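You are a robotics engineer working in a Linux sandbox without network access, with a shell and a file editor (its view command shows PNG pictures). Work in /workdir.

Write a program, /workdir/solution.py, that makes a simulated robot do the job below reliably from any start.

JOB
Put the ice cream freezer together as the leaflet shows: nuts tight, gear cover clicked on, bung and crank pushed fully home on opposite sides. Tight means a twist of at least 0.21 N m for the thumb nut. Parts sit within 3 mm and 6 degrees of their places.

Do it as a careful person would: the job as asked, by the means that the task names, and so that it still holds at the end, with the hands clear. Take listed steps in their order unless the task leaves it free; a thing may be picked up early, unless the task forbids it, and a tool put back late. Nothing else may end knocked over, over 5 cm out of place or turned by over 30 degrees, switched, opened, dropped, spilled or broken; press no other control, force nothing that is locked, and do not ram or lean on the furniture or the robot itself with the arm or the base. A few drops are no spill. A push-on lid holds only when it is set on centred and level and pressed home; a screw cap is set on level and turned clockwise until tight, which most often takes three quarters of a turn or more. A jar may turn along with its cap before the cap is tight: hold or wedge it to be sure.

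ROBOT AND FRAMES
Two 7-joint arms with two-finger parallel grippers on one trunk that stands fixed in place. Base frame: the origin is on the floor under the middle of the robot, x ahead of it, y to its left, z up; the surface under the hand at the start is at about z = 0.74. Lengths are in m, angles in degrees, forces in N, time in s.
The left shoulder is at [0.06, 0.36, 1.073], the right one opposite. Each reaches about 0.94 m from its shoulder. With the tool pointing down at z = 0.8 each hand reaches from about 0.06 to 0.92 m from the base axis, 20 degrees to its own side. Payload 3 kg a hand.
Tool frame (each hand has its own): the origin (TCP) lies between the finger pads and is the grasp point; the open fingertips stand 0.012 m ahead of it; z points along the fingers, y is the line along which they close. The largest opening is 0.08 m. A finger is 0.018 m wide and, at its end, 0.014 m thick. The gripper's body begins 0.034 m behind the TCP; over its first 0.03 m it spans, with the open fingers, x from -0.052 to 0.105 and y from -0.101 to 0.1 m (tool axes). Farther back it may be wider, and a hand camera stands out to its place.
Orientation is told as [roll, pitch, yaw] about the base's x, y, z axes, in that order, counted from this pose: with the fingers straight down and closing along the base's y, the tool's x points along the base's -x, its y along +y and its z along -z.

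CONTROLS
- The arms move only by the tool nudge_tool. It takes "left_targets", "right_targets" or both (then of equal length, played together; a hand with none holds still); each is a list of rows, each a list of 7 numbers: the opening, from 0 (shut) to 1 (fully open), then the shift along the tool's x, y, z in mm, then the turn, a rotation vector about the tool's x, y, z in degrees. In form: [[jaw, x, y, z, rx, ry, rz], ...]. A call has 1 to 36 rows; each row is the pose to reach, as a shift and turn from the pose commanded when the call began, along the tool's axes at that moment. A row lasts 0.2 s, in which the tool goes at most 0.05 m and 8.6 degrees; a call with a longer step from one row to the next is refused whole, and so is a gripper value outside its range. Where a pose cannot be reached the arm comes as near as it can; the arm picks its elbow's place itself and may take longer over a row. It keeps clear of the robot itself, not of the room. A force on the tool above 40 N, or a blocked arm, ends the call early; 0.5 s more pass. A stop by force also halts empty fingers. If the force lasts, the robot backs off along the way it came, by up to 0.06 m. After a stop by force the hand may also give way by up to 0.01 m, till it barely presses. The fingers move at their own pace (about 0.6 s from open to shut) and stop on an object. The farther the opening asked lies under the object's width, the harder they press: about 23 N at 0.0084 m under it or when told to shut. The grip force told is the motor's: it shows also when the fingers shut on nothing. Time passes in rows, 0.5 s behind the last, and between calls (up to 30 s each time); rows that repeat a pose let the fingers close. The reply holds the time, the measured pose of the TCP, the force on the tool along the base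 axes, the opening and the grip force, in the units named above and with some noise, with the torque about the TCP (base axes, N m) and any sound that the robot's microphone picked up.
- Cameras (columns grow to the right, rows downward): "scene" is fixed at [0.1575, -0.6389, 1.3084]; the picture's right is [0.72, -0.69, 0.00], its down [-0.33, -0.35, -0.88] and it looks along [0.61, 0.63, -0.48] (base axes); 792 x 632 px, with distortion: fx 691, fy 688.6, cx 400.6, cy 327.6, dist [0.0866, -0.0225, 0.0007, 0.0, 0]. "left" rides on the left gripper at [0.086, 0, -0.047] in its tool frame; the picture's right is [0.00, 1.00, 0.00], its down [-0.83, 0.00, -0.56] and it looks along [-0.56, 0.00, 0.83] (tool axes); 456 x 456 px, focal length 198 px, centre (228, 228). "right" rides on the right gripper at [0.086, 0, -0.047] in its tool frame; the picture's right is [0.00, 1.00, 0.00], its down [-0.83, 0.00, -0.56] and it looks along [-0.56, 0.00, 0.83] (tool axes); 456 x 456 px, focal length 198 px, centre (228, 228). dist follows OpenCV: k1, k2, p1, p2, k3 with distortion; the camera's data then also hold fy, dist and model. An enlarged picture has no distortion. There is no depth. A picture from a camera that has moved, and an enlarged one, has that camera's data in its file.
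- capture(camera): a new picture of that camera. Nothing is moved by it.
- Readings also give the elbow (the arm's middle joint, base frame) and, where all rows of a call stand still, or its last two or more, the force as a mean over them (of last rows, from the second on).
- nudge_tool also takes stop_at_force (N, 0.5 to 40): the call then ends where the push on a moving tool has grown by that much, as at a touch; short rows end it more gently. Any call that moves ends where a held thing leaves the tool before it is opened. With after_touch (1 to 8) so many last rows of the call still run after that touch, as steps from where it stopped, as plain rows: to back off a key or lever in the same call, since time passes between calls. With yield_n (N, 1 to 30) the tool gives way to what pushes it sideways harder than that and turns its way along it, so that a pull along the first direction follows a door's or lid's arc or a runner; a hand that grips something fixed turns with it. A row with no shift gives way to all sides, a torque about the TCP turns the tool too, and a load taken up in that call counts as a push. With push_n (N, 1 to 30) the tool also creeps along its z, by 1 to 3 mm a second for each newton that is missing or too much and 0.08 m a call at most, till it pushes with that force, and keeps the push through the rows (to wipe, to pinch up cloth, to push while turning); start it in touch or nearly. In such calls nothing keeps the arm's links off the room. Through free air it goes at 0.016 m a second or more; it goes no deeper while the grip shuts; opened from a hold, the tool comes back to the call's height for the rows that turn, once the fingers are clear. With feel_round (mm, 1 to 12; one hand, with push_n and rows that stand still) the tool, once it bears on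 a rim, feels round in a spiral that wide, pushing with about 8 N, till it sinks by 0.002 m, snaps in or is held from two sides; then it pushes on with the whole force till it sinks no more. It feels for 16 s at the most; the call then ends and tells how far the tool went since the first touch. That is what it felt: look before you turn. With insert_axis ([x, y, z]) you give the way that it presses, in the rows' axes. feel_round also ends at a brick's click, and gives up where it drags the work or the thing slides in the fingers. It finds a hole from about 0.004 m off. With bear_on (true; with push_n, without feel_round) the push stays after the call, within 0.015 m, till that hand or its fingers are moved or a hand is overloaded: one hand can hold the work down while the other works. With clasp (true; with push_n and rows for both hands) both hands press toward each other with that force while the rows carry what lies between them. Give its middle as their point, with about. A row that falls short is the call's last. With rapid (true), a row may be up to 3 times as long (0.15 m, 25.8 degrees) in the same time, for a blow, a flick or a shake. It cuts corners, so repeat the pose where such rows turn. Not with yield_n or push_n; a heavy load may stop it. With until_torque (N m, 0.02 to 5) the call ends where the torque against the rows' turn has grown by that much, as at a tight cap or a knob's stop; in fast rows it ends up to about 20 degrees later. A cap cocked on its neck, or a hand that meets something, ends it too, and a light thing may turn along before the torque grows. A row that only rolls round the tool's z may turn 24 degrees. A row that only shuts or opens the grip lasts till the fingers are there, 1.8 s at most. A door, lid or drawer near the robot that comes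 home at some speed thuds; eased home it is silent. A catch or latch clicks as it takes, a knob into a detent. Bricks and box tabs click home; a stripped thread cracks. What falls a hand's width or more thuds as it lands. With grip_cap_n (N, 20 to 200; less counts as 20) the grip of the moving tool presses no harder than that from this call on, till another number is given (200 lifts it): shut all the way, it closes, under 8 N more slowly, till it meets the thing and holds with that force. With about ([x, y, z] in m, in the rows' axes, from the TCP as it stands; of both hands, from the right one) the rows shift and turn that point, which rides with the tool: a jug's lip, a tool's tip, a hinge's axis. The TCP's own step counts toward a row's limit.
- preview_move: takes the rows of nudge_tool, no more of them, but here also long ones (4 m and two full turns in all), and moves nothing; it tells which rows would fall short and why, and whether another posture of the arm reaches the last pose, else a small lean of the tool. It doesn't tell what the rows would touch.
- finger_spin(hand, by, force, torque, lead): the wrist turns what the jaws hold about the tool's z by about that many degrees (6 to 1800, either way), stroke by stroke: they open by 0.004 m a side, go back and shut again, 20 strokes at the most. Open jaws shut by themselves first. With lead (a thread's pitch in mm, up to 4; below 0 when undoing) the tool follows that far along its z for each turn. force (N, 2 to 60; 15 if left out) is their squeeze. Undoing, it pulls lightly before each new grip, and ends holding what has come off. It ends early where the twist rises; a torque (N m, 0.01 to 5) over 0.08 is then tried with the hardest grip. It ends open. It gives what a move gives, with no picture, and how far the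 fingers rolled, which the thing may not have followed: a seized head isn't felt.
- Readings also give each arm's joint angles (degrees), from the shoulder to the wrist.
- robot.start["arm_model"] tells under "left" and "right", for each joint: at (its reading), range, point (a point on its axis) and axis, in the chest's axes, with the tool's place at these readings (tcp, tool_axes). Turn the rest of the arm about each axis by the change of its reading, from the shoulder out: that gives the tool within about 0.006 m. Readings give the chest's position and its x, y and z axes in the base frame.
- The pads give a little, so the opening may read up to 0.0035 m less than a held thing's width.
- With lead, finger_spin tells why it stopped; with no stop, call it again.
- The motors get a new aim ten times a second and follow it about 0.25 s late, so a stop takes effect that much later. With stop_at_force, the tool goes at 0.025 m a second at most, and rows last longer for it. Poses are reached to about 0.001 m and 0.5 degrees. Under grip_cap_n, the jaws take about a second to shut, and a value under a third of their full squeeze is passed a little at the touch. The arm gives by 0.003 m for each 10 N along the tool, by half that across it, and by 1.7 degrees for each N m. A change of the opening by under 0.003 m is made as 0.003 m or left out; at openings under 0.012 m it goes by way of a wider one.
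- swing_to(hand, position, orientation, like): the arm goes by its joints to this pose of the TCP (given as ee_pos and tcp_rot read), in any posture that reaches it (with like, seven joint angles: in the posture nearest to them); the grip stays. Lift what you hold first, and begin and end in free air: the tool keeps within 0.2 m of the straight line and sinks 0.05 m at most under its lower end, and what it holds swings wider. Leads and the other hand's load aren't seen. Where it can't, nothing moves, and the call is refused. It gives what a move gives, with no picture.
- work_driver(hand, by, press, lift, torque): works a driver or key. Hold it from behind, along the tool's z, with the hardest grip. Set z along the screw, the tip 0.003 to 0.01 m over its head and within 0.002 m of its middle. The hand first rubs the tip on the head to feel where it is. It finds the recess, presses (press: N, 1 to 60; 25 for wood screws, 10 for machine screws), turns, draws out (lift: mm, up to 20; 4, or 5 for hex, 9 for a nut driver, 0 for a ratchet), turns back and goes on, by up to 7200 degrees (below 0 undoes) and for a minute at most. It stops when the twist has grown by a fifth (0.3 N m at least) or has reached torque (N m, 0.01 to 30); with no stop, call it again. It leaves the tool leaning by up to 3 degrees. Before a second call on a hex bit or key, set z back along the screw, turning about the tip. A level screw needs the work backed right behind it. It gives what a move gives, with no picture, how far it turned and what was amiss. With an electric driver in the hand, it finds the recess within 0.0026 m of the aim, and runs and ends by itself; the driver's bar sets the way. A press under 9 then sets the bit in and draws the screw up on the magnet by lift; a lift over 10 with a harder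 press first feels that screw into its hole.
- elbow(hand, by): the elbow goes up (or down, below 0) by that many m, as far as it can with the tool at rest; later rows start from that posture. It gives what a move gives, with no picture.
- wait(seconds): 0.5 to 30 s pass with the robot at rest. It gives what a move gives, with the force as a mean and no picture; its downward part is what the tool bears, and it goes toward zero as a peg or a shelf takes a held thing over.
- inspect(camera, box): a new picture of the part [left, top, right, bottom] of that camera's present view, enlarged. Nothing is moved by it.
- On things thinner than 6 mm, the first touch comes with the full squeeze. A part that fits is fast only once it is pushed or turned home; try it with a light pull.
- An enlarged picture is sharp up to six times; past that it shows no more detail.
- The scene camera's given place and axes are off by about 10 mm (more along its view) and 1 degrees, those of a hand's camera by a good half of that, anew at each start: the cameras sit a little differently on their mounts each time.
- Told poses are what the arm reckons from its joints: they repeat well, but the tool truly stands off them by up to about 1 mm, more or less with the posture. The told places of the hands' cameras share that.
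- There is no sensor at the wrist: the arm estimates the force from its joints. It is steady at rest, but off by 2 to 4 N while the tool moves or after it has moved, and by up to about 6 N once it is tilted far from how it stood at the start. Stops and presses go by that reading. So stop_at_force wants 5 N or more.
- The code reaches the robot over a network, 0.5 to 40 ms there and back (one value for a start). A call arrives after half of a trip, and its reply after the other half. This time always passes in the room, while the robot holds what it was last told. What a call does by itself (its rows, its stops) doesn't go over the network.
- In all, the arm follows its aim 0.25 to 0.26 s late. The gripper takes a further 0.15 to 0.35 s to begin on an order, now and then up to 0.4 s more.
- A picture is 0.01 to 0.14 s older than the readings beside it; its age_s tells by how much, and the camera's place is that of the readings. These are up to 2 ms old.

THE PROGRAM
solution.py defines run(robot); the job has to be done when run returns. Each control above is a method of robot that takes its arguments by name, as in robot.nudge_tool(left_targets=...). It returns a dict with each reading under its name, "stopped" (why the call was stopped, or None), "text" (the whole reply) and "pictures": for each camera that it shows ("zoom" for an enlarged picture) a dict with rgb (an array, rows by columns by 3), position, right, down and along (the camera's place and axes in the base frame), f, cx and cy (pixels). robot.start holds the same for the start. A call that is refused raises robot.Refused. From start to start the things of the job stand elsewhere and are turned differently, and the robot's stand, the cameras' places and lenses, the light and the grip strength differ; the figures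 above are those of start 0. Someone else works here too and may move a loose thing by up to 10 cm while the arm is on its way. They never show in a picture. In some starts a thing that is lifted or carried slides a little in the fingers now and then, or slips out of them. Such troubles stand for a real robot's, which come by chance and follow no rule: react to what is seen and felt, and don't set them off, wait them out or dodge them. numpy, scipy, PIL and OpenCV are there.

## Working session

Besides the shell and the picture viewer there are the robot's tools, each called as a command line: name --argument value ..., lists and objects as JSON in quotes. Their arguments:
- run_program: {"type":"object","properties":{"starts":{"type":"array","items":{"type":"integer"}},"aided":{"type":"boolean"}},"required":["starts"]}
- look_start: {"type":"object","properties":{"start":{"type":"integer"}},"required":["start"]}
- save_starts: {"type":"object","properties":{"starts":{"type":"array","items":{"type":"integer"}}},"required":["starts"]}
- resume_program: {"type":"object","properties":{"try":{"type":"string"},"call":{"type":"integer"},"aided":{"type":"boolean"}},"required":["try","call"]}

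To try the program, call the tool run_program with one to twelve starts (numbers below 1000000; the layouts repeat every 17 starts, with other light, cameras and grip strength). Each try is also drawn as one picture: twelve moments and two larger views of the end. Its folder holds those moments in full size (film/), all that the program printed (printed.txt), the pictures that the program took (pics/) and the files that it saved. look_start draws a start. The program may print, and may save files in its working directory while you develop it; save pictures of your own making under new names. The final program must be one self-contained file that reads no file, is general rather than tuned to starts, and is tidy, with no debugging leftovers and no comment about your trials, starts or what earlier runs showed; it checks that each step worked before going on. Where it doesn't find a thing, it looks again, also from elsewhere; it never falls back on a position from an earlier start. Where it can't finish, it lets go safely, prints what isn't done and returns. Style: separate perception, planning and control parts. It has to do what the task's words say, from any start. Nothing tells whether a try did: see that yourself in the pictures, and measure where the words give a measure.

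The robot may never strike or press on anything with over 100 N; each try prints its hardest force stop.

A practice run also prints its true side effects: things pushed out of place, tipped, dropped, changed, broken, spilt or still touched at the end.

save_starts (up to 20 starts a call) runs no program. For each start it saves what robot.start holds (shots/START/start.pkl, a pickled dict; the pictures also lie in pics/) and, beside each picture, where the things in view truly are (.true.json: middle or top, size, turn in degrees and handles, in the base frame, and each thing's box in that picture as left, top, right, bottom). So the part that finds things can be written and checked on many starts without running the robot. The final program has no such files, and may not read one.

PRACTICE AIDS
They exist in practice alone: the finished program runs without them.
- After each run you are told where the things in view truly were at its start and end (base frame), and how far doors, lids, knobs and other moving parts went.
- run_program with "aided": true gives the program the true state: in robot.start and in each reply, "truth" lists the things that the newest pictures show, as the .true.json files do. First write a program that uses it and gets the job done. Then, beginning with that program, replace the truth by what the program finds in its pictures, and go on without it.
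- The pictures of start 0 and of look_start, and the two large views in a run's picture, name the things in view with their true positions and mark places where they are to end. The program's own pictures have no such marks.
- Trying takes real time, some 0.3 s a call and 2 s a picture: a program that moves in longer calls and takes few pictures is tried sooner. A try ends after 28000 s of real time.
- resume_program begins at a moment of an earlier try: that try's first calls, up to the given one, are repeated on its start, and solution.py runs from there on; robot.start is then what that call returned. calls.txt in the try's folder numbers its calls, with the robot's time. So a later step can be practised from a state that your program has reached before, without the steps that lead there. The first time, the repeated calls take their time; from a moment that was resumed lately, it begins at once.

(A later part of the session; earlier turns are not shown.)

```bash
cd /workdir/dev; cat p3_perception.py
```

```text
# ----------------------------------------------------------------------------
# Perception: finds the parts in the hand cameras' pictures by colour and edges
# ----------------------------------------------------------------------------

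SIDES = ("left", "right")
TABLE = 0.74
TABLE_AREA = (0.52, 1.10, -0.53, 0.73)
CAMERA = pose((0.086, 0, -0.047), np.c_[Y, unit((-0.827, 0, -0.562)), unit((-0.562, 0, 0.827))])
CAMERA_SIZE, CAMERA_FOCAL = 456, 198.0
MOUNT_SPREAD = np.array([5 * MM] * 3 + [0.01] * 3)
ARM_SPREAD = 0.4 * MM
COLOURS = ("wood", "brass", "green", "red", "steel", "dark")


def spread(xy=0.0, z=0.0, tilt=0.0, yaw=0.0):
    """How far a pose may be off, given in mm and degrees."""
    return np.r_[np.broadcast_to(xy, 2) * MM, z * MM, np.radians(np.broadcast_to(tilt, 2)), np.radians(yaw)] + 1e-6


def ramp(value, low, high):
    return np.clip((value - low) / (high - low), 0, 1)


@dataclass(eq=False)
class Thing:
    """A part and what is known of its place. It rests on its carrier: the table, a hand or a part."""

    name: str
    shape: Shape
    period: float
    mark: tuple
    mark_radius: float
    mark_colour: str
    rest: np.ndarray = field(default_factory=pose)
    carrier: object = None
    local: np.ndarray = None

    @property
    def known(self):
        return self.local is not None and getattr(self.carrier, "known", True)

    @property
    def pose(self):
        return self.local if self.carrier is None else self.carrier.pose @ self.local

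    @property
    def position(self):
        return self.pose[:3, 3]

    @property
    def middle(self):
        return apply(self.pose, self.shape.ball()[0])

    @property
    def outline(self):
        return apply(self.pose, np.vstack(self.shape.hulls()))

    @property
    def yaw(self):
        return heading(self.pose @ inverse(self.rest))

    @property
    def holder(self):
        """The side of the hand that holds it, if any."""
        return getattr(self.carrier, "side", None)

    def put(self, where, carrier=None):
        self.carrier = carrier
        self.local = where if carrier is None or where is None else inverse(carrier.pose) @ where

    def lying(self, x, y, yaw):
        """Its pose on the table, with its mark at x, y."""
        mark = apply(self.rest, np.array(self.mark) * MM)
        return flat(x, y, TABLE, yaw) @ shift(-mark[0], -mark[1]) @ self.rest


def make_things():
    things = [
        Thing("tub", tub_shape(), 360, (0, 0, 120), 70, "wood"),
        Thing("frame", frame_shape(), 360, (0, 0, 12), 34, "green"),
        Thing("cover", cover_shape(), 0, (0, 0, 22), 30, "green"),
        Thing("crank", crank_shape(), 360, (60, 0, -72), 12, "red", shift(z=12 * MM) @ turn(X, 90)),
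        Thing("block", block_shape(), 90, (0, 0, 21), 42, "wood"),
        Thing("dasher", dasher_shape(), 180, (0, 0, 17), 42, "wood", shift(z=4 * MM)),
        Thing("can", can_shape(), 0, (0, 0, 140), 40, "dark"),
        Thing("lid", lid_shape(), 0, (0, 0, 12), 46, "steel"),
        Thing("gear", gear_shape(), 90, (0, 0, 8), 26, "brass"),
        Thing("bung", bung_shape(), 360, (-4, 0, 16), 11, "wood"),
        Thing("first nut", nut_shape(), 0, (0, 0, 13), 12, "brass"),
        Thing("second nut", nut_shape(), 0, (0, 0, 13), 12, "brass"),
    ]
    return {thing.name: thing for thing in things}


@dataclass(eq=False)
class Stance:
    """Where the hands stood for some pictures, and how far the camera's arm was truly off."""

    side: str
    tools: dict
    gaps: dict
    offset: np.ndarray = field(default_factory=lambda: np.zeros(3))


class View:
    """One picture, with its colour and edge maps."""

    def __init__(self, picture, stance):
        self.stance, self.side = stance, stance.side
        self.rgb = np.asarray(picture["rgb"])
        axes = Rotation.from_matrix(np.c_[picture["right"], picture["down"], picture["along"]]).as_matrix()
        self.told = pose(picture["position"], axes)
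        self.focal, self.centre = picture["f"], np.array([picture["cx"], picture["cy"]]) - 0.5
        self.size = np.array(self.rgb.shape[1::-1])
        self.image = cv2.GaussianBlur(16 * np.sqrt(self.rgb.astype(np.float32) + 4), (0, 0), 0.8)
        self.noise = float(np.median(np.linalg.norm(self.image[::3, 2::3] - self.image[::3, :-2:3], axis=2))) / 2
        self.table_colour = None
        self._colours, self._edges, self._reduced = None, None, {}

    def reduced(self, factor):
        """The same picture with fewer pixels."""
        if factor <= 1:
            return self
        if factor not in self._reduced:
            size = self.size // factor
            rgb = cv2.resize(self.rgb[:size[1] * factor, :size[0] * factor], size, interpolation=cv2.INTER_AREA)
            cx, cy = (self.centre + 0.5) / factor
            right, down, along, position = self.told[:3].T
            view = View(dict(rgb=rgb, right=right, down=down, along=along, position=position,
                             f=self.focal / factor, cx=cx, cy=cy), self.stance)
            view.table_colour, view.noise = self.table_colour, self.noise
            self._reduced[factor] = view
        return self._reduced[factor]

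    def logs(self):
        """Red against green, blue against green, and brightness."""
        v = np.log(cv2.GaussianBlur(self.rgb.astype(np.float32), (0, 0), 0.7) + 6)
        return np.dstack([v[..., 0] - v[..., 1], v[..., 2] - v[..., 1], v.max(2)])

    def colour(self, name):
        if self._colours is None:
            logs = self.logs()
            a, b = logs[..., 0] - self.table_colour[0], logs[..., 1] - self.table_colour[1]
            bare = (abs(a) < 0.04) & (abs(b) < 0.04)
            light = logs[..., 2] - (np.median(logs[..., 2][bare]) if bare.mean() > 0.05 else self.table_colour[2])
            red = ramp(a + b, 0.3, 0.55)
            grey = ramp(a - b, 0.04, 0.1) * (1 - ramp(a - b, 0.3, 0.45)) * ramp(a, -0.04, 0.0)
            maps = {
                "wood": ramp(a, 0.08, 0.16) * ramp(-b, 0.1, 0.2) * (1 - ramp(-a - b, 0.25, 0.45)) * (1 - red),
                "brass": ramp(a, -0.02, 0.06) * ramp(-b, 0.15, 0.3) * ramp(-a - b, 0.08, 0.22),
                "green": ramp(-a, 0.02, 0.12) * ramp(-b, 0.05, 0.13),
                "red": red,
                "steel": grey * ramp(light, -0.45, -0.15),
                "dark": grey * ramp(-light, 0.1, 0.45),
            }
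            maps["brass"] = np.maximum(maps["brass"], 0.5 * ramp(self.rgb[..., :2].min(2), 235, 250))
            self._colours = {key: (255 * value).astype(np.uint8) for key, value in maps.items()}
        return self._colours[name]

    def edge_maps(self):
        """How strong an edge runs near each pixel, for eight directions of its normal."""
        if self._edges is None:
            gx, gy = (cv2.Sobel(self.image, cv2.CV_32F, i, 1 - i, scale=1 / 8) for i in (1, 0))
            xx, xy, yy = (gx * gx).sum(2), (gx * gy).sum(2), (gy * gy).sum(2)
            angles = np.arange(8) * np.pi / 8
            along = [np.sqrt(np.maximum(c * c * xx + 2 * c * s * xy + s * s * yy, 0))
                     for c, s in zip(np.cos(angles), np.sin(angles))]
            maps = [np.sqrt(ramp(along[k] - along[k - 4], 1.5 * self.noise, 1.5 * self.noise + 14)) for k in range(8)]
            self._edges = np.array([cv2.GaussianBlur(255 * m, (0, 0), 1.2) for m in maps]).astype(np.uint8)
        return self._edges

    def pixels(self, local):
        return local[..., :2] / np.maximum(local[..., 2:], 1e-3) * self.focal + self.centre

    def inside(self, uv, margin=3):
        return ((uv >= margin) & (uv < self.size - 1 - margin)).all(-1)

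    def lookup(self, uv):
        at = np.clip(np.rint(uv), 0, self.size - 1).astype(int)
        return at[..., 1], at[..., 0]


@dataclass
class Edges:
    """The edges of one part as measured in one picture."""

    thing: Thing
    view: View
    points: np.ndarray
    pixels: np.ndarray
    normals: np.ndarray
    found: np.ndarray
    scale: float


class Scene:
    """What is known of all parts and of the cameras' true places on the hands."""

    def __init__(self):
        self.things = make_things()
        self.mounts = {side: np.zeros(6) for side in SIDES}
        self.mount_weight = np.diag(np.tile(MOUNT_SPREAD, 2) ** -2.0)
        self.table_colours = {}

    def __getitem__(self, name):
        return self.things[name]

    def known(self, but=()):
        return [thing for thing in self.things.values() if thing.known and thing not in but]

    def view(self, picture, stance):
        view = View(picture, stance)
        if view.side not in self.table_colours:
            grid = np.mgrid[0.55:0.9:0.005, -0.5:0.7:0.005].reshape(2, -1).T
            uv = self.project(view, np.c_[grid, np.full(len(grid), TABLE)])
            samples = view.logs()[view.lookup(uv[view.inside(uv) & (uv[:, 1] < 0.6 * view.size[1])])]
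            self.table_colours[view.side] = np.median(samples, axis=0)
        view.table_colour = self.table_colours[view.side]
        return view

    def camera(self, view):
        return moved(view.told @ twist(self.mounts[view.side]), view.stance.offset)

    def project(self, view, points):
        return view.pixels(apply(inverse(self.camera(view)), points))

    def tool(self, view, side):
        tool = view.stance.tools[side]
        return moved(tool, view.stance.offset) if side == view.side else tool

    def pose_in(self, view, thing):
        return self.tool(view, thing.holder) @ thing.local if thing.holder else thing.pose

    def solids(self, view, but=()):
        found = [(thing.shape, self.pose_in(view, thing)) for thing in self.known(but)]
        for side in SIDES:
            found.append((hand_shape(round(view.stance.gaps[side], 3), side != view.side), self.tool(view, side)))
        return found

    def visible(self, view, thing, where, points):
        """Which of the part's points show in the picture when it stands there."""
        eye, world = self.camera(view)[:3, 3], apply(where, points)
        seen = view.inside(self.project(view, world))
        for shape, at in [(thing.shape, where)] + self.solids(view, but=[thing]):
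            if seen.any():
                back = inverse(at)
                seen[seen] = ~shape.hides(apply(back, world[seen]), apply(back, eye))
        return seen

    def edge_points(self, view, thing, where):
        points, tangents = thing.shape.edges(apply(inverse(where), self.camera(view)[:3, 3]))
        seen = self.visible(view, thing, where, points)
        return points[seen], tangents[seen]

    def face_points(self, view, thing, where):
        points, normals, colours = thing.shape.skin()
        toward = unit(apply(inverse(where), self.camera(view)[:3, 3]) - points)
        facing = np.random.RandomState(0).permutation(np.flatnonzero((toward * normals).sum(1) > 0.3))
        chosen = np.concatenate([facing[colours[facing] == name][:150] for name in COLOURS])
        chosen = chosen[self.visible(view, thing, where, points[chosen])]
        return points[chosen], colours[chosen]

    def normals(self, view, where, points, tangents):
        uv = self.project(view, apply(where, points))
        along = unit(self.project(view, apply(where, points + 0.1 * MM * tangents)) - uv)
        return uv, np.c_[-along[:, 1], along[:, 0]]

    def scale(self, view, point):
        """Pixels to the metre at that point."""
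        return view.focal / max(apply(inverse(self.camera(view)), point)[2], 0.02)

    # Searching

    def seeds(self, thing, views, count, step=4 * MM):
        """The places on the table that best show the colour of the part's mark."""
        x0, x1, y0, y1 = TABLE_AREA
        grid = np.moveaxis(np.mgrid[x0:x1:step, y0:y1:step], 0, -1)
        height = TABLE + apply(thing.rest, np.array(thing.mark) * MM)[2]
        points = np.dstack([grid, np.full(grid.shape[:2], height)])
        total, weight = np.zeros(grid.shape[:2]), np.zeros(grid.shape[:2])
        for view in views:
            covered = np.zeros(view.rgb.shape[:2], np.uint8)
            for shape, at in self.solids(view, but=[thing]):
                for corners in shape.hulls():
                    local = apply(inverse(self.camera(view)) @ at, corners)
                    if (local[:, 2] > 0.01).sum() > 2:
                        hull = cv2.convexHull(view.pixels(local[local[:, 2] > 0.01]).astype(np.int32))
                        cv2.fillConvexPoly(covered, hull, 1)
            uv = self.project(view, points)
            at = view.lookup(uv)
            usable = view.inside(uv) & (covered[at] == 0)
            total += usable * view.colour(thing.mark_colour)[at] / 255
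            weight += usable
        evidence = total / (weight + 0.3)
        radius = thing.mark_radius * MM / step
        evidence = cv2.GaussianBlur(evidence, (0, 0), 0.6 * radius) - 0.5 * cv2.GaussianBlur(evidence, (0, 0), 1.6 * radius)
        found = []
        while len(found) < count and evidence.max() > 0.05:
            at = np.unravel_index(evidence.argmax(), evidence.shape)
            found.append(grid[at])
            evidence[np.linalg.norm(grid - grid[at], axis=2) < max(thing.mark_radius, 18) * MM] = 0
        return found

    def match(self, thing, views, where, offsets):
        """How well edges and colours fit the part there, for each of the shifts."""
        total, weight = np.zeros(len(offsets)), 0.0
        for view in views:
            view = view.reduced(round(self.scale(view, apply(where, thing.shape.ball()[0])) / 900))
            points, tangents = self.edge_points(view, thing, where)
            if len(points) < 12:
                continue
            normals = self.normals(view, where, points, tangents)[1]
            bins = np.rint(np.arctan2(normals[:, 1], normals[:, 0]) * 8 / np.pi).astype(int) % 8
            rows, columns = view.lookup(self.project(view, apply(where, points) + offsets[:, None]))
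            score = view.edge_maps()[bins, rows, columns].mean(1) / 255
            faces, colours = self.face_points(view, thing, where)
            rows, columns = view.lookup(self.project(view, apply(where, faces) + offsets[:, None]))
            for name in set(colours):
                chosen = colours == name
                score += 0.5 * view.colour(name)[rows[:, chosen], columns[:, chosen]].sum(1) / 255 / len(faces)
            share = len(points) * min(self.scale(view, where[:3, 3]), 1500)
            total, weight = total + share * score, weight + share
        return total / (weight + 1e-9)

    def best_near(self, thing, views, place, reach, yaws):
        """The best pose on the table with the mark within reach of that place, and its score."""
        ticks = np.linspace(-reach, reach, 2 * int(np.clip(reach / (2 * MM), 2, 7)) + 1)
        offsets = np.array([(x, y, 0) for x in ticks for y in ticks])
        scores = np.array([self.match(thing, views, thing.lying(*place, yaw), offsets) for yaw in yaws])
        i, k = np.unravel_index(scores.argmax(), scores.shape)
        return place + offsets[k, :2], yaws[i], scores[i, k]

    def search_near(self, thing, views, place):
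        step = 15 if thing.name == "bung" else 10
        yaws = np.arange(0, thing.period, step) if thing.period else [0]
        place, yaw, _ = self.best_near(thing, views, place, max(0.5 * thing.mark_radius, 10) * MM, yaws)
        yaws = yaw + np.linspace(-0.6, 0.6, 7) * step if thing.period else [0]
        place, yaw, score = self.best_near(thing, views, place, 6 * MM, yaws)
        return thing.lying(*place, yaw), score

    def find(self, thing, views):
        """Searches the whole table for the part; tells whether it was found."""
        thing.put(None)
        best, best_score = None, 0.0
        for place in self.seeds(thing, views, 4):
            where = self.search_near(thing, self.best_views(views, np.r_[place, TABLE], 3), place)[0]
            thing.put(where)
            self.fit({thing: self.on_table(thing)}, views, (3, 2, 1))
            edges, colour = self.agreement(thing, views)
            if edges > 0.4 and colour > 0.4 and edges + 0.5 * colour > best_score:
                best, best_score = thing.pose, edges + 0.5 * colour
            thing.put(None)
            if best_score > 1.1:
                break
        thing.put(best)
        return thing.known

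    def find_dasher(self, views):
        """Looks for the dasher upright in its block."""
        dasher, block = self["dasher"], self["block"]
        dasher.put(None)
        if block.known:
            views = self.best_views(views, block.position + 0.1 * Z, 3)
            dasher.put(self.search_near(dasher, views, block.position[:2])[0], block)
            self.fit({dasher: spread(xy=1, yaw=10)}, views, (3, 2, 1))
            if self.agreement(dasher, views)[0] < 0.35:
                dasher.put(None)
        return dasher.known

    def confirm(self, thing, views, reach=8 * MM, angle=12):
        """Measures a part on the table anew; tells whether it still lies about where it was."""
        before, carrier = thing.pose, thing.carrier
        yaws = thing.yaw + (np.arange(-angle, angle + 1, 4) if thing.period else np.zeros(1))
        place, yaw, _ = self.best_near(thing, views, apply(before, np.array(thing.mark) * MM)[:2], reach, yaws)
        thing.put(thing.lying(*place, yaw), carrier)
        self.fit({thing: self.on_table(thing)}, views, (4, 2.5, 1.5, 0.8), arm_spread=1e-6)
        if not self.shows(thing, views):
            thing.put(before, carrier)
            return False
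        return True

    def shows(self, thing, views):
        edges, colour = self.agreement(thing, views)
        return edges > 0.65 or (edges > 0.4 and colour > 0.3)

    def best_views(self, views, point, count):
        showing = [view for view in views if view.inside(self.project(view, point), 12)]
        return sorted(showing, key=lambda view: -self.scale(view, point))[:count]

    @staticmethod
    def on_table(thing):
        return spread(xy=10, yaw=15 if thing.period else 0)

    # Fitting

    def measure(self, view, thing, reach):
        """Finds the part's edges in the picture, at most this many mm from where they are expected."""
        where = self.pose_in(view, thing)
        points, tangents = self.edge_points(view, thing, where)
        if len(points) < 6:
            return None
        uv, normals = self.normals(view, where, points, tangents)
        scale = self.scale(view, apply(where, points.mean(0)))
        span = int(max(2, reach * MM * scale)) + 1
        steps = np.arange(-span - 1, span + 2)
        profile = 0
        for aside in range(-2, 3):
            at = uv[:, None] + steps[None, :, None] * normals[:, None] + aside * normals[:, None, ::-1] * (1, -1)
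            profile = profile + cv2.remap(view.image, at.astype(np.float32), None, cv2.INTER_LINEAR,
                                          borderMode=cv2.BORDER_REPLICATE) / 5
        slope, steps = np.linalg.norm(profile[:, 2:] - profile[:, :-2], axis=2) / 2, steps[2:-2]
        before, here, after = slope[:, :-2], slope[:, 1:-1], slope[:, 2:]
        peak = (here > before) & (here >= after) & (here > 0.7 + 1.5 * view.noise)
        merit = peak * np.sqrt(here) * np.exp(-0.5 * (steps / (0.6 * span)) ** 2)
        at = np.arange(len(points)), merit.argmax(1)
        fine = np.clip(0.5 * (before[at] - after[at]) / (before[at] - 2 * here[at] + after[at] - 1e-6), -0.5, 0.5)
        return Edges(thing, view, points, uv + (steps[at[1]] + fine)[:, None] * normals, normals, merit[at] > 0, scale)

    def misses(self, edges):
        """How far the model's edges lie from the measured ones, in m."""
        world = apply(self.pose_in(edges.view, edges.thing), edges.points)
        return ((self.project(edges.view, world) - edges.pixels) * edges.normals).sum(1) / edges.scale

    def fit(self, spreads, views, reaches, calibrate=False, arm_spread=ARM_SPREAD):
        """Moves the parts, within their spreads, onto their edges in the pictures.

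        A held part moves in its hand's frame. With calibrate, the cameras' mounts are fitted too.
        """
        things, stances = list(spreads), list(dict.fromkeys(view.stance for view in views))
        columns = {thing: 12 + 6 * i + np.arange(6) for i, thing in enumerate(things)}
        columns.update({stance: 12 + 6 * len(things) + 3 * i + np.arange(3) for i, stance in enumerate(stances)})
        columns.update({side: 6 * i + np.arange(6) for i, side in enumerate(SIDES)})
        prior = np.diag(np.concatenate([[1e-7] * 12, *spreads.values(), [arm_spread] * 3 * len(stances)]) ** -2.0)
        if calibrate:
            prior[:12, :12] = self.mount_weight
        gone = np.concatenate([np.zeros(12 + 6 * len(things))] + [stance.offset for stance in stances])
        for reach in reaches:
            measured = [edges for view in views for thing in things if (edges := self.measure(view, thing, reach))]
            for loosening in (3.0, 1.5, 1.0):
                weight, pull = prior.copy(), -prior @ gone
                for edges in measured:
                    used, jacobian = self.jacobian(edges, columns)
                    miss = self.misses(edges)
                    grain = max(0.15 * MM, 0.4 / edges.scale)
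                    trust = edges.found / (1 + (miss / loosening / max(1.5 * grain, reach * MM / 3)) ** 2) ** 2
                    trust /= grain ** 2 * (2 + len(miss) / 30)
                    weight[np.ix_(used, used)] += jacobian.T @ (jacobian * trust[:, None])
                    pull[used] -= jacobian.T @ (trust * miss)
                step = np.linalg.solve(weight, pull)
                gone += step
                for side in SIDES:
                    self.mounts[side] = self.mounts[side] + calibrate * step[columns[side]]
                for stance in stances:
                    stance.offset = stance.offset + step[columns[stance]]
                for thing in things:
                    if thing.holder:
                        thing.local = twist(step[columns[thing]]) @ thing.local
                    else:
                        at = pose(thing.position)
                        thing.put(at @ twist(step[columns[thing]]) @ inverse(at) @ thing.pose, thing.carrier)
        return np.linalg.inv(np.linalg.inv(weight)[:12, :12])

    def jacobian(self, edges, columns):
        view, thing = edges.view, edges.thing
        camera, where = self.camera(view), self.pose_in(view, thing)
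        world = apply(where, edges.points)
        local = apply(inverse(camera), world)
        across = np.c_[edges.normals, -(edges.normals * local[:, :2]).sum(1) / local[:, 2]]
        across *= view.focal / local[:, 2:] / edges.scale
        way = across @ camera[:3, :3].T
        pivot = self.tool(view, thing.holder) if thing.holder else pose(where[:3, 3])
        jacobian = np.c_[way @ pivot[:3, :3], np.cross(world - pivot[:3, 3], way) @ pivot[:3, :3],
                         -across, -np.cross(local, across), -way * (thing.holder != view.side)]
        return np.r_[columns[thing], columns[view.side], columns[view.stance]], jacobian

    def agreement(self, thing, views):
        """The shares of the part's edges and of its faces that the pictures bear out."""
        edge_hits, face_hits = [], []
        for view in views:
            edges = self.measure(view, thing, 1.0)
            if edges:
                near = abs(self.misses(edges)) < max(0.6 * MM, 0.9 / edges.scale)
                edge_hits.append((edges.found & near, min(edges.scale, 2000)))
                where = self.pose_in(view, thing)
                faces, colours = self.face_points(view, thing, where)
                rows, columns = view.lookup(self.project(view, apply(where, faces)))
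                hits = [view.colour(name)[row, column] / 255 for name, row, column in zip(colours, rows, columns)]
                face_hits.append((hits, min(edges.scale, 2000)))
        return tuple(sum(np.sum(hits) * w for hits, w in kind) / (sum(len(hits) * w for hits, w in kind) + 5000)
                     for kind in (edge_hits, face_hits))

    def calibrate(self, things, views):
        """Learns where the cameras truly sit from parts seen in several stances."""
        spreads = {thing: self.on_table(thing) for thing in things}
        self.mount_weight = self.fit(spreads, views, (2, 1, 0.7), calibrate=True)

    def find_tub(self, views):
        """Finds the tub and a first guess of the cameras' mounts; tells whether it was found."""
        tub = self["tub"]
        tub.put(None)
        for place in self.seeds(tub, views, 1):
            showing = self.best_views(views, np.r_[place, TABLE + 0.12], 12)
            stances = {view.stance: [other for other in showing if other.stance is view.stance] for view in showing}
            poses = [self.search_near(tub, group[:1], place)[0] for group in stances.values()]
            yaws = np.array([heading(where) for where in poses])
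            agreeing = abs(wrap(yaws[:, None] - yaws)) < 10
            yaw = yaws[agreeing.sum(1).argmax()]
            places = np.array([self.best_near(tub, group[:1], place, 30 * MM, [yaw])[0] for group in stances.values()])
            tub.put(flat(*np.median(places, axis=0), TABLE, yaw))
            for stance, seen_at in zip(stances, places):
                stance.offset = np.r_[tub.position[:2] - seen_at, 0]
            spreads = {tub: self.on_table(tub)}
            self.fit(spreads, showing, (6, 4, 3, 2), arm_spread=10 * MM)
            turns = [tub.pose @ turn(Z, 22.5 * k) for k in range(16)]
            tub.put(max(turns, key=lambda where: self.match(tub, showing, where, np.zeros((1, 3)))[0]))
            self.fit(spreads, showing, (3, 2, 1), calibrate=True)
            if min(self.agreement(tub, showing)) < 0.4:
                tub.put(None)
        return tub.known


def box_round(points, margin=8 * MM):
    """The square of a hand camera's view that holds these points (in its frame); None if none shows."""
    points = points[points[:, 2] > 0.03]
    uv = points[:, :2] / points[:, 2:] * CAMERA_FOCAL + CAMERA_SIZE / 2
    if not ((uv > 0) & (uv < CAMERA_SIZE)).all(1).any():
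        return None
    low, high = np.clip(uv.min(0), 0, CAMERA_SIZE), np.clip(uv.max(0), 0, CAMERA_SIZE)
    half = int(np.clip((high - low).max() / 2 + CAMERA_FOCAL * margin / points[:, 2].mean(), CAMERA_SIZE / 12, CAMERA_SIZE / 2))
    middle = np.clip(np.rint((low + high) / 2), half, CAMERA_SIZE - half)
    return [*(middle - half), *(middle + half)]
```

```bash
cd /workdir/dev; cat p4_planning.py p5_control.py
```

```text
# ----------------------------------------------------------------------------
# Planning: what an arm can reach, how far it stays from things, and its ways
# ----------------------------------------------------------------------------

SHOULDERS = {"left": np.array([0.06, 0.36, 1.073]), "right": np.array([0.06, -0.36, 1.073])}
UPPER_ARM, FOREARM, WRIST_OFFSET, HAND_LENGTH = 0.3266, 0.3928, 0.088, 0.207
ROLL_MIDDLE, ROLL_RANGE = -45.0, 164.0
DOWN = pose(axes=np.diag([-1.0, 1.0, -1.0]))
FULL_GAP = 0.08
TUB_FOOT = 0.065


def tool_pose(position, yaw=0.0, pitch=0.0, roll=0.0):
    return pose(position) @ turn(Z, yaw) @ turn(Y, pitch) @ turn(X, roll) @ DOWN


def aimed_at(point, distance, yaw, pitch=0.0):
    """The tool pose from which the hand's camera looks at the point."""
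    axes = tool_pose((0, 0, 0), yaw, pitch)
    return moved(axes, point - apply(axes @ CAMERA, distance * Z))


@dataclass
class Posture:
    """The arm behind a tool pose, with its elbow up."""

    elbow: np.ndarray
    wrist: np.ndarray
    flange: np.ndarray
    slack: float
    swivel: float
    bend: float
    roll: float

    @classmethod
    def of(cls, side, tool):
        shoulder, axis = SHOULDERS[side], tool[:3, 2]
        flange = tool[:3, 3] - HAND_LENGTH * axis
        forearm = unit(unit(flange - shoulder) - 0.3 * Z)
        for _ in range(4):
            across = unit(forearm - (forearm @ axis) * axis)
            wrist = flange - WRIST_OFFSET * across
            span, way = np.linalg.norm(wrist - shoulder), unit(wrist - shoulder)
            ahead = min((UPPER_ARM ** 2 - FOREARM ** 2 + span ** 2) / (2 * span), UPPER_ARM)
            up = unit(Z - way[2] * way)
            elbow = shoulder + ahead * way + np.sqrt(max(UPPER_ARM ** 2 - ahead ** 2, 0)) * up
            link = unit(wrist - elbow)
            forearm = unit(link - 0.215 * unit(up - (up @ link) * link))
        sideways = np.cross(way, up)
        swivel = np.degrees(np.arctan2(axis @ sideways, axis @ np.cross(forearm, sideways)))
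        bend = np.degrees(np.arccos(np.clip(forearm @ axis, -1, 1)))
        roll = np.degrees(np.arctan2(across @ tool[:3, 1], -across @ tool[:3, 0])) * (-1 if side == "left" else 1)
        return cls(elbow, wrist, flange, UPPER_ARM + FOREARM - span, swivel, bend, wrap(roll - ROLL_MIDDLE))

    def possible(self, margin=1.0):
        return (self.slack > 2 * MM + 6 * MM * margin and abs(self.roll) < ROLL_RANGE - 10 * margin
                and self.bend > 6 + 10 * margin and abs(self.swivel) < 130 - 15 * margin)

    @property
    def strain(self):
        return ramp(-self.slack, -0.04, 0) ** 2 + ramp(abs(self.roll), 110, ROLL_RANGE) ** 2 + ramp(-self.bend, -35, -10) ** 2


def distance_to_link(points, a, b):
    share = np.clip((points - a) @ (b - a) / ((b - a) @ (b - a)), 0, 1)
    return np.linalg.norm(points - a - share[:, None] * (b - a), axis=1)


class Surroundings:
    """Everything that one hand has to keep clear of, as points."""

    FAR = 0.04

    def __init__(self, solids):
        self.clouds = []
        for shape, where in solids:
            centre, radius = shape.ball()
            self.clouds.append((apply(where, shape.skin(6 * MM)[0]), apply(where, centre), radius))

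    def near(self, centre, radius):
        clouds = [points for points, middle, size in self.clouds if np.linalg.norm(middle - centre) < size + radius + self.FAR]
        points = np.vstack(clouds + [np.empty((0, 3))])
        return points[np.linalg.norm(points - centre, axis=1) < radius + self.FAR]

    def room_for(self, shape, where):
        centre, radius = shape.ball()
        points = self.near(apply(where, centre), radius)
        return float(np.min(shape.distance(apply(inverse(where), points)), initial=self.FAR))

    def room_for_arm(self, side, tool, gap):
        hand, arm = hand_shape(round(gap, 3)), Posture.of(side, tool)
        body = apply(tool, np.vstack(hand.hulls()[6:]))
        room = min(self.room_for(hand, tool), body[:, 2].min() - TABLE)
        for a, b in ((arm.flange, arm.wrist), (arm.wrist, arm.elbow)):
            points = self.near((a + b) / 2, np.linalg.norm(b - a) / 2 + 0.06)
            room = min(room, np.min(distance_to_link(points, a, b), initial=1) - 0.06, min(a[2], b[2]) - 0.06 - TABLE)
        return room


def spin_between(start, goal):
    """How much of the turn from one pose to the other goes about the vertical."""
    _, _, z, w = Rotation.from_matrix(goal[:3, :3] @ start[:3, :3].T).as_quat()
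    return wrap(2 * np.degrees(np.arctan2(z, w)))


def upright(tool):
    return tool_pose(tool[:3, 3], spin_between(DOWN, tool))


def sweep(start, goal, step, angle, laps=0):
    """Poses from start to goal: along a line, turning about the vertical and leaning over evenly."""
    spin = spin_between(start, goal) + 360 * laps
    tip = rotation_of(turn(Z, -spin) @ pose(axes=goal[:3, :3] @ start[:3, :3].T))
    way = goal[:3, 3] - start[:3, 3]
    count = max(1, int(np.ceil(max(np.linalg.norm(way) / step, np.hypot(spin, np.linalg.norm(tip)) / angle))))
    return [pose(start[:3, 3] + share * way) @ turn(Z, share * spin) @ turn(tip, share) @ pose(axes=start[:3, :3])
            for share in np.arange(1, count + 1) / count]


def way_between(side, start, goal, step=0.015, angle=4.0):
    """The sweep that turns the way round that the wrist allows."""
    def winding(laps):
        rolls = [Posture.of(side, tool).roll for tool in [start] + sweep(start, goal, 0.1, 30, laps)]
        return abs(np.unwrap(rolls, period=360)).max() + abs(laps)

    return sweep(start, goal, step, angle, min((0, 1, -1), key=winding))


def route_corners(side, start, goal):
    """Ways worth trying, the simplest first: straight, lifted, and lifted with the hand upright."""
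    def lifted(tool, height):
        tool = moved(tool, max(height - tool[2, 3], 0) * Z)
        inward = unit((SHOULDERS[side] - tool[:3, 3]) * (1, 1, 0))
        return moved(tool, inward * max(15 * MM - Posture.of(side, tool).slack, 0) * 1.2)

    yield [start, goal]
    for height in np.arange(min(start[2, 3], goal[2, 3]) + 0.04, 1.27, 0.04):
        first, last = lifted(start, height), lifted(goal, height)
        yield [start, first, last, goal]
        if max(lean(start @ DOWN), lean(goal @ DOWN)) > 12:
            yield [start, first, lifted(upright(first), height), lifted(upright(last), height), last, goal]


def plan_route(side, start, goal, gap, load, surroundings):
    """A clear way for the hand and its load, as lists of poses; None if there is none."""
    def room(tool):
        free = surroundings.room_for_arm(side, tool, gap)
        return min(free, surroundings.room_for(load.shape, tool @ load.local)) if load else free

    ends = [(tool[:3, 3], room(tool)) for tool in (start, goal)]
    least_bend = min([22.0] + [Posture.of(side, tool).bend - 4 for tool in (start, goal)])
    best, best_margin = None, 0.3
    for corners in route_corners(side, start, goal):
        legs = [way_between(side, a, b) for a, b in zip(corners, corners[1:]) if not np.allclose(a, b, atol=1e-4)]
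        margin = 1.0
        for tool in itertools.chain(*legs):
            arm = Posture.of(side, tool)
            wanted = min([15 * MM] + [0.7 * free + 0.05 * np.linalg.norm(tool[:3, 3] - end) for end, free in ends])
            margin = min(margin, (room(tool) + MM) / (abs(wanted) + MM)) if arm.possible(0) and arm.bend > least_bend else 0
            if margin <= best_margin:
                break
        else:
            best, best_margin = legs, margin
            if margin == 1.0:
                break
    return best


@dataclass
class Grasp:
    """A tool pose in a part's frame, the part's width there and the opening to come with."""

    tool: np.ndarray
    width: float
    opening: float
    cost: float = 0.0


def grasps_for(thing):
    def made(point, yaws, pitches, width, opening, cost=0.0, round_about=False):
        for yaw, pitch in itertools.product(yaws, pitches):
            for side in (0, 180) if round_about else (0,):
                tool = turn(Z, yaw * round_about) @ tool_pose(np.array(point) * MM, side if round_about else yaw, pitch)
                yield Grasp(inverse(thing.rest) @ tool, width * MM, opening * MM, cost + abs(pitch - pitches[0]) / 20)

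    anyway, square_on = range(0, 360, 15), range(0, 360, 90)
    kind = thing.name.split()[-1]
    if kind == "tub":
        return list(made((0, 84, 150), np.arange(16) * 22.5, (0,), 12, 44, round_about=True))
    if kind == "can":
        return list(made((0, 45.2, 134), anyway, (0, -12, -24, -34), 4, 20, round_about=True))
    if kind == "dasher":
        return list(made((0, 0, 187), square_on, (0, -10, -20, -30), 6.9, 30))
    if kind == "lid":
        return list(made((0, 0, 31), anyway, (0, -15, 15, -25), 30, 50))
    if kind == "frame":
        return [grasp for x in (50, 62, 76) for grasp in made((x, 0, 22), (180, 0), (0, -15, 15), 22, 40, (x - 50) / 20)]
    if kind == "nut":
        return list(made((0, 0, 13.5), anyway, (0,), 27.5, 48)) + list(made((0, 0, 16), anyway, (20, -20, 32), 27.5, 48, 2))
    if kind == "gear":
        return list(made((0, 0, 22), square_on, (0, -15, 15), 19.2, 36))
    if kind == "cover":
        return list(made((0, 0, 42), anyway, (0, -12, -24, -32), 24, 46))
    if kind == "bung":
        return list(made((-13, 0, 16.5), (180,), (40, 34), 20, 40)) + list(made((-9, 0, 15), (0, 180), (0, 20, -20), 20, 40, 2))
    return list(made((9, 0, 17), (0,), (30, 20, 10, 0), 24, 42)) + list(made((8, 0, 15), (180,), (0, -20), 24, 42, 2))


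def tool_cost(side, tools, gap, surroundings):
    """How awkward these tool poses are; infinite if one is out of reach or lacks room."""
    arms = [Posture.of(side, tool) for tool in tools]
    if not all(arm.possible() for arm in arms):
        return np.inf
    room = min(surroundings.room_for_arm(side, tool, gap) for tool in tools)
    if room < 3 * MM:
        return np.inf
    farthest = max(apply(tool, np.vstack(hand_shape(FULL_GAP).hulls()))[:, 0].max() for tool in tools)
    return 2 * max(arm.strain for arm in arms) + 2 * ramp(-room, -0.02, 0) ** 2 + 50 * max(farthest - 0.93, 0)


def drag_twist(start, goal, hold):
    """The twist on a grip that drags the tub from start to goal, as a lever of its friction."""
    spin, way = np.radians(spin_between(start, goal)), goal[:3, 3] - start[:3, 3]
    levers = [np.cross(where[:3, :3] @ hold[:3, 3], way)[2] for where in [start] + sweep(start, goal, 0.04, 20)]
    return np.abs(TUB_FOOT ** 2 * spin - np.array(levers)).max() / np.hypot(np.linalg.norm(way), TUB_FOOT * spin)


# ----------------------------------------------------------------------------
# Control: moves the hands and takes pictures
# ----------------------------------------------------------------------------

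class Trouble(Exception):
    """Something went otherwise than planned."""


class Rig:
    """The robot with its newest readings."""

    def __init__(self, robot):
        self.robot, self.reading = robot, robot.start
        self.hands = {side: Hand(self, side) for side in SIDES}

    def act(self, control, **arguments):
        try:
            self.reading = getattr(self.robot, control)(**arguments)
        except self.robot.Refused as refusal:
            raise Trouble(f"{control} was refused: {refusal}") from None
        return self.reading

    def stance(self, side):
        return Stance(side, {key: hand.pose for key, hand in self.hands.items()},
                      {key: hand.gap for key, hand in self.hands.items()})

    def picture(self, side, box=None):
        if box is None:
            return self.robot.capture(camera=side)["pictures"][side]
        return self.robot.inspect(camera=side, box=[int(round(edge)) for edge in box])["pictures"]["zoom"]


class Hand:
    """One arm with its gripper."""

    def __init__(self, rig, side):
        self.rig, self.side = rig, side
        self.opening = FULL_GAP

    def read(self, name):
        return self.rig.reading[f"{self.side}_{name}"]

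    @property
    def pose(self):
        return tool_pose(self.read("ee_pos"), *self.read("tcp_rot")[::-1])

    @property
    def gap(self):
        return self.read("finger_gap")

    @property
    def force(self):
        return np.array(self.read("contact_force"))

    def send(self, steps, **options):
        """Plays poses given in the tool's present frame; tells why the call stopped, if it did."""
        rows = [[self.opening / FULL_GAP, *map(float, step[:3, 3] / MM), *map(float, rotation_of(step))] for step in steps]
        return self.rig.act("nudge_tool", **{f"{self.side}_targets": rows}, **options)["stopped"]

    def follow(self, poses, **options):
        while poses:
            steps = [inverse(self.pose) @ tool for tool in poses[:36]]
            steps = list(itertools.takewhile(lambda step: np.linalg.norm(rotation_of(step)) < 165, steps))
            stopped = self.send(steps, **options)
            if stopped:
                return stopped
            distance, angle = apart(self.pose, poses[len(steps) - 1])
            if distance > 0.015 or angle > 5:
                raise Trouble(f"the {self.side} arm fell short")
            poses = poses[len(steps):]
        return None

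    def move(self, goal, step=0.02, angle=6.0, **options):
        return self.follow(sweep(self.pose, goal, step, angle), **options)

    def shift_by(self, offset, step=0.02, **options):
        return self.move(moved(self.pose, offset), step, **options)

    def set_jaws(self, opening):
        if opening != self.opening:
            self.opening = opening
            self.send([np.eye(4)] * 2)

    def roll(self, degrees, opening, step=24.0, lead=0.0, **options):
        """Sets the jaws and turns the hand about its axis, going ahead by the lead for each turn."""
        self.opening, count = opening, int(np.ceil(abs(degrees) / step))
        angles = np.r_[0, 0, np.arange(1, count + 1) / count * degrees]
        rows = [[opening / FULL_GAP, 0, 0, float(lead / MM * angle / 360), 0, 0, float(angle)] for angle in angles]
        return self.rig.act("nudge_tool", **{f"{self.side}_targets": rows}, **options)["stopped"]
```

```bash
cd /workdir/dev; cat p6_job.py
```

```text
# ----------------------------------------------------------------------------
# Skills: looking, travelling, picking up and setting down
# ----------------------------------------------------------------------------

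PARKED = {"left": tool_pose((0.42, 0.50, 1.12), -25, 5), "right": tool_pose((0.42, -0.50, 1.12), 25, 5)}
LOOKOUTS = {
    "left": [tool_pose((0.60, 0.42, 1.12)), tool_pose((0.66, 0.30, 1.12), -70), tool_pose((0.66, 0.12, 1.12), 45, 10)],
    "right": [tool_pose((0.62, -0.32, 1.12)), tool_pose((0.66, -0.17, 1.12), 70), tool_pose((0.62, -0.02, 1.12), -45, 10)],
}
HOVER = 0.07
IN_HAND = spread(xy=(1.5, 0.5), z=1.0, tilt=(1.0, 3.0), yaw=2.0)


class Worker:
    """The robot's skills with the parts on the table."""

    def __init__(self, robot):
        self.rig, self.scene = Rig(robot), Scene()
        self.hands = self.rig.hands

    def other(self, hand):
        return self.hands["right" if hand.side == "left" else "left"]

    def load_of(self, hand):
        return next((thing for thing in self.scene.known() if thing.carrier is hand), None)

    def surroundings(self, but=(), hand=None):
        """The parts, but these and what they carry; with a hand, the other hand too."""
        solids = [(thing.shape, thing.pose) for thing in self.scene.known(but) if thing.carrier not in but]
        if hand:
            solids.append((hand_shape(round(self.other(hand).gap, 3)), self.other(hand).pose))
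        return Surroundings(solids)

    # Looking

    def look(self, hand, *subjects):
        """One picture for each subject: the whole view for None, else enlarged round these points."""
        stance, views = self.rig.stance(hand.side), []
        camera = hand.pose @ CAMERA @ twist(self.scene.mounts[hand.side])
        for points in subjects:
            box = None if points is None else box_round(apply(inverse(camera), points))
            if points is None or box is not None:
                views.append(self.scene.view(self.rig.picture(hand.side, box), stance))
        return views

    def travel(self, hand, goal):
        load = self.load_of(hand)
        around = self.surroundings([load] if load else [], hand)
        legs = plan_route(hand.side, hand.pose, goal, max(hand.gap, hand.opening), load, around)
        if legs is None:
            raise Trouble(f"no clear way for the {hand.side} hand")
        if hand.follow([tool for leg in legs for tool in leg[:-1:2] + leg[-1:]]):
            raise Trouble(f"the {hand.side} hand was stopped on its way")

    def park(self, hand):
        if apart(hand.pose, PARKED[hand.side])[0] > 0.02:
            self.travel(hand, PARKED[hand.side])

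    def survey(self):
        """Finds all parts and calibrates both cameras on them."""
        scene, wide, close = self.scene, [], []
        self.park(self.hands["right"])
        for side, hand in self.hands.items():
            for lookout in LOOKOUTS[side]:
                self.travel(hand, lookout)
                views = self.look(hand, None, np.array([(0.62, -0.1, 0.8), (0.62, 0.26, 0.8), (0.9, -0.1, 0.9), (0.9, 0.26, 0.9)]))
                wide.append(views[0])
                close += views[1:]
            self.park(hand)
        if not scene.find_tub(wide):
            raise Trouble("the tub was not found")
        for thing in scene.things.values():
            if not thing.known:
                self.find(thing, wide)
        scene.calibrate(scene.known(but=[scene["dasher"]]), wide + close)

    def find(self, thing, views):
        if thing.name != "dasher":
            return self.scene.find(thing, views)
        block = self.scene["block"]
        thing.put(None)
        if not (block.known and self.scene.confirm(block, views)):
            self.scene.find(block, views)
        return self.scene.find_dasher(views)

    def search(self, thing, first):
        """Looks for a part that is not where it was, from one lookout after the other."""
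        views = []
        near = thing.position if thing.known else first.pose[:3, 3]
        thing.put(None)
        for hand in (first, self.other(first)):
            if self.load_of(hand):
                continue
            self.park(self.other(hand))
            for lookout in sorted(LOOKOUTS[hand.side], key=lambda tool: np.linalg.norm(tool[:2, 3] - near[:2])):
                self.travel(hand, lookout)
                views += self.look(hand, None)
                if len(views) > 1 and self.find(thing, views):
                    return
        raise Trouble(f"the {thing.name} was not found")

    # Picking up and setting down

    def choose_grasp(self, thing, goals, sides=SIDES, fits=lambda grasp: True):
        """The best hand, grasp and goal for bringing the part to one of the goals; None if there is none."""
        around, best, best_cost = self.surroundings([thing]), None, np.inf
        known = {}

        def cost(side, tool, gap):
            key = side, *np.round(tool[:3].ravel(), 3)
            if key not in known:
                known[key] = tool_cost(side, [tool, moved(tool, 0.04 * Z)], gap, around)
            return known[key]

        for side, grasp in itertools.product(sides, filter(fits, grasps_for(thing))):
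            start = thing.pose @ grasp.tool
            base = grasp.cost + 3 * abs(start[1, 3] - SHOULDERS[side][1])
            if base < best_cost and (base := base + cost(side, start, grasp.opening)) < best_cost:
                for goal in goals:
                    total = base + apart(start, goal @ grasp.tool)[1] / 300
                    if total < best_cost and (total := total + cost(side, goal @ grasp.tool, grasp.width + 0.012)) < best_cost:
                        best, best_cost = (self.hands[side], grasp, goal), total
        return best

    def grip(self, hand, thing, grasp):
        """Closes the hand on the part; tells whether the part was there."""
        self.park(self.other(hand))
        hand.opening = grasp.opening
        self.travel(hand, moved(thing.pose @ grasp.tool, HOVER * Z))
        if not self.scene.confirm(thing, self.look(hand, thing.outline)):
            return False
        goal = thing.pose @ grasp.tool
        hand.move(moved(goal, 0.035 * Z))
        stopped = hand.move(moved(goal, 0.008 * Z), stop_at_force=10) or hand.move(goal, stop_at_force=10)
        if not stopped:
            hand.set_jaws(0.0)
            if -4.5 * MM < hand.gap - grasp.width < 2.5 * MM:
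                seen = inverse(hand.pose) @ thing.pose
                thing.put(hand.pose @ shift(y=-apply(seen, grasp.tool[:3, 3])[1]) @ seen, hand)
                return True
        self.let_go(hand, grasp.opening)
        return False

    def let_go(self, hand, opening, way=Z, distance=0.06):
        load = self.load_of(hand)
        if load:
            load.put(load.pose)
        hand.set_jaws(opening)
        hand.shift_by(way * 0.015, step=0.008)
        hand.shift_by(way * (distance - 0.015))

    def check_load(self, hand):
        """Measures how the part sits in the hand."""
        thing = self.load_of(hand)
        views = self.look(hand, thing.outline)
        self.scene.fit({thing: IN_HAND}, views, (3, 2, 1, 0.6))
        if not self.scene.shows(thing, views):
            raise Trouble(f"the {thing.name} is not in the hand")

    def pick_up(self, thing, choose):
        """Lifts the part with the grasp that choose() gives; returns that choice."""
        for _ in range(4):
            hand, grasp, _ = choice = choose()
            if self.grip(hand, thing, grasp):
                hand.shift_by(0.01 * Z, step=0.005)
                hand.shift_by(0.025 * Z, step=0.012)
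                self.check_load(hand)
                return choice
            self.search(thing, hand)
        raise Trouble(f"the {thing.name} could not be picked up")

    def set_down(self, hand, where, opening):
        thing = self.load_of(hand)
        self.travel(hand, moved(where @ inverse(thing.local), 0.025 * Z))
        hand.move(moved(where @ inverse(thing.local), -0.5 * MM * Z), stop_at_force=8)
        self.let_go(hand, opening)
        thing.put(where)
        if not self.scene.confirm(thing, self.look(hand, thing.outline)):
            self.search(thing, hand)

    def free_places(self, thing, keep_out):
        """Places on the table within easy reach and away from all else, the nearest first."""
        grid = np.mgrid[0.55:0.8:0.015, -0.46:0.64:0.015].reshape(2, -1).T
        own = (thing.outline - thing.position)[:, :2]
        size = np.linalg.norm(own, axis=1).max()
        others = np.vstack([apply(other.pose, other.shape.skin(6 * MM)[0]) for other in self.scene.known([thing])])
        room = np.minimum(cKDTree(others[:, :2]).query(grid)[0], cKDTree(keep_out).query(grid)[0]) - size
        usable = (room > 0.02) & (grid[:, 0] + own[:, 0].min() > TABLE_AREA[0] + 0.015)
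        merit = np.linalg.norm(grid - thing.position[:2], axis=1) - 4 * np.minimum(room, 0.05)
        return [grid[i] for i in np.argsort(merit) if usable[i]]

    def set_aside(self, thing, keep_out):
        """Brings a part to a free place away from the points of keep_out."""
        def choose():
            for place in self.free_places(thing, keep_out)[:60:6]:
                goals = [pose(np.r_[place, thing.position[2]]) @ turn(Z, yaw) @ pose(axes=thing.pose[:3, :3])
                         for yaw in ([0] if thing.period else range(0, 360, 30))]
                if choice := self.choose_grasp(thing, goals):
                    return choice
            raise Trouble(f"the {thing.name} cannot be set aside")

        hand, grasp, goal = self.pick_up(thing, choose)
        self.set_down(hand, goal, grasp.opening)

    def slide_tub(self, goal):
        """Slides and turns the tub by its rim."""
        tub = self.scene["tub"]
        around = self.surroundings([tub])

        def cost(side, grasp):
            tools = [where @ grasp.tool for where in [tub.pose] + sweep(tub.pose, goal, 0.04, 20)]
            rolls = [Posture.of(side, tool).roll for tool in tools]
            own = tool_cost(side, [tub.pose @ grasp.tool], grasp.opening, Surroundings([(lugs_shape(), tub.pose)]))
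            own += 60 * drag_twist(tub.pose, goal, grasp.tool) + (np.inf if np.ptp(rolls) > 200 else 0)
            return own + tool_cost(side, tools, grasp.opening, around)

        for _ in range(4):
            distance, angle = apart(tub.pose, goal)
            if distance < 0.015 and angle < 7:
                return
            costs = {(side, i): cost(side, grasp) for side in SIDES for i, grasp in enumerate(grasps_for(tub))}
            side, i = min(costs, key=costs.get)
            if not np.isfinite(costs[side, i]):
                break
            hand, grasp = self.hands[side], grasps_for(tub)[i]
            if not self.grip(hand, tub, grasp):
                self.search(tub, hand)
                continue
            hold = inverse(tub.local)
            hand.follow([moved(where @ hold, 2 * MM * Z) for where in sweep(tub.pose, goal, 0.008, 3)] + [goal @ hold])
            self.let_go(hand, grasp.opening, distance=0.1)
            tub.put(tub.lying(*tub.position[:2], tub.yaw))
            if not self.scene.confirm(tub, self.look(hand, None), 0.028, 24):
                self.search(tub, hand)
        raise Trouble("the tub could not be brought within reach")
```

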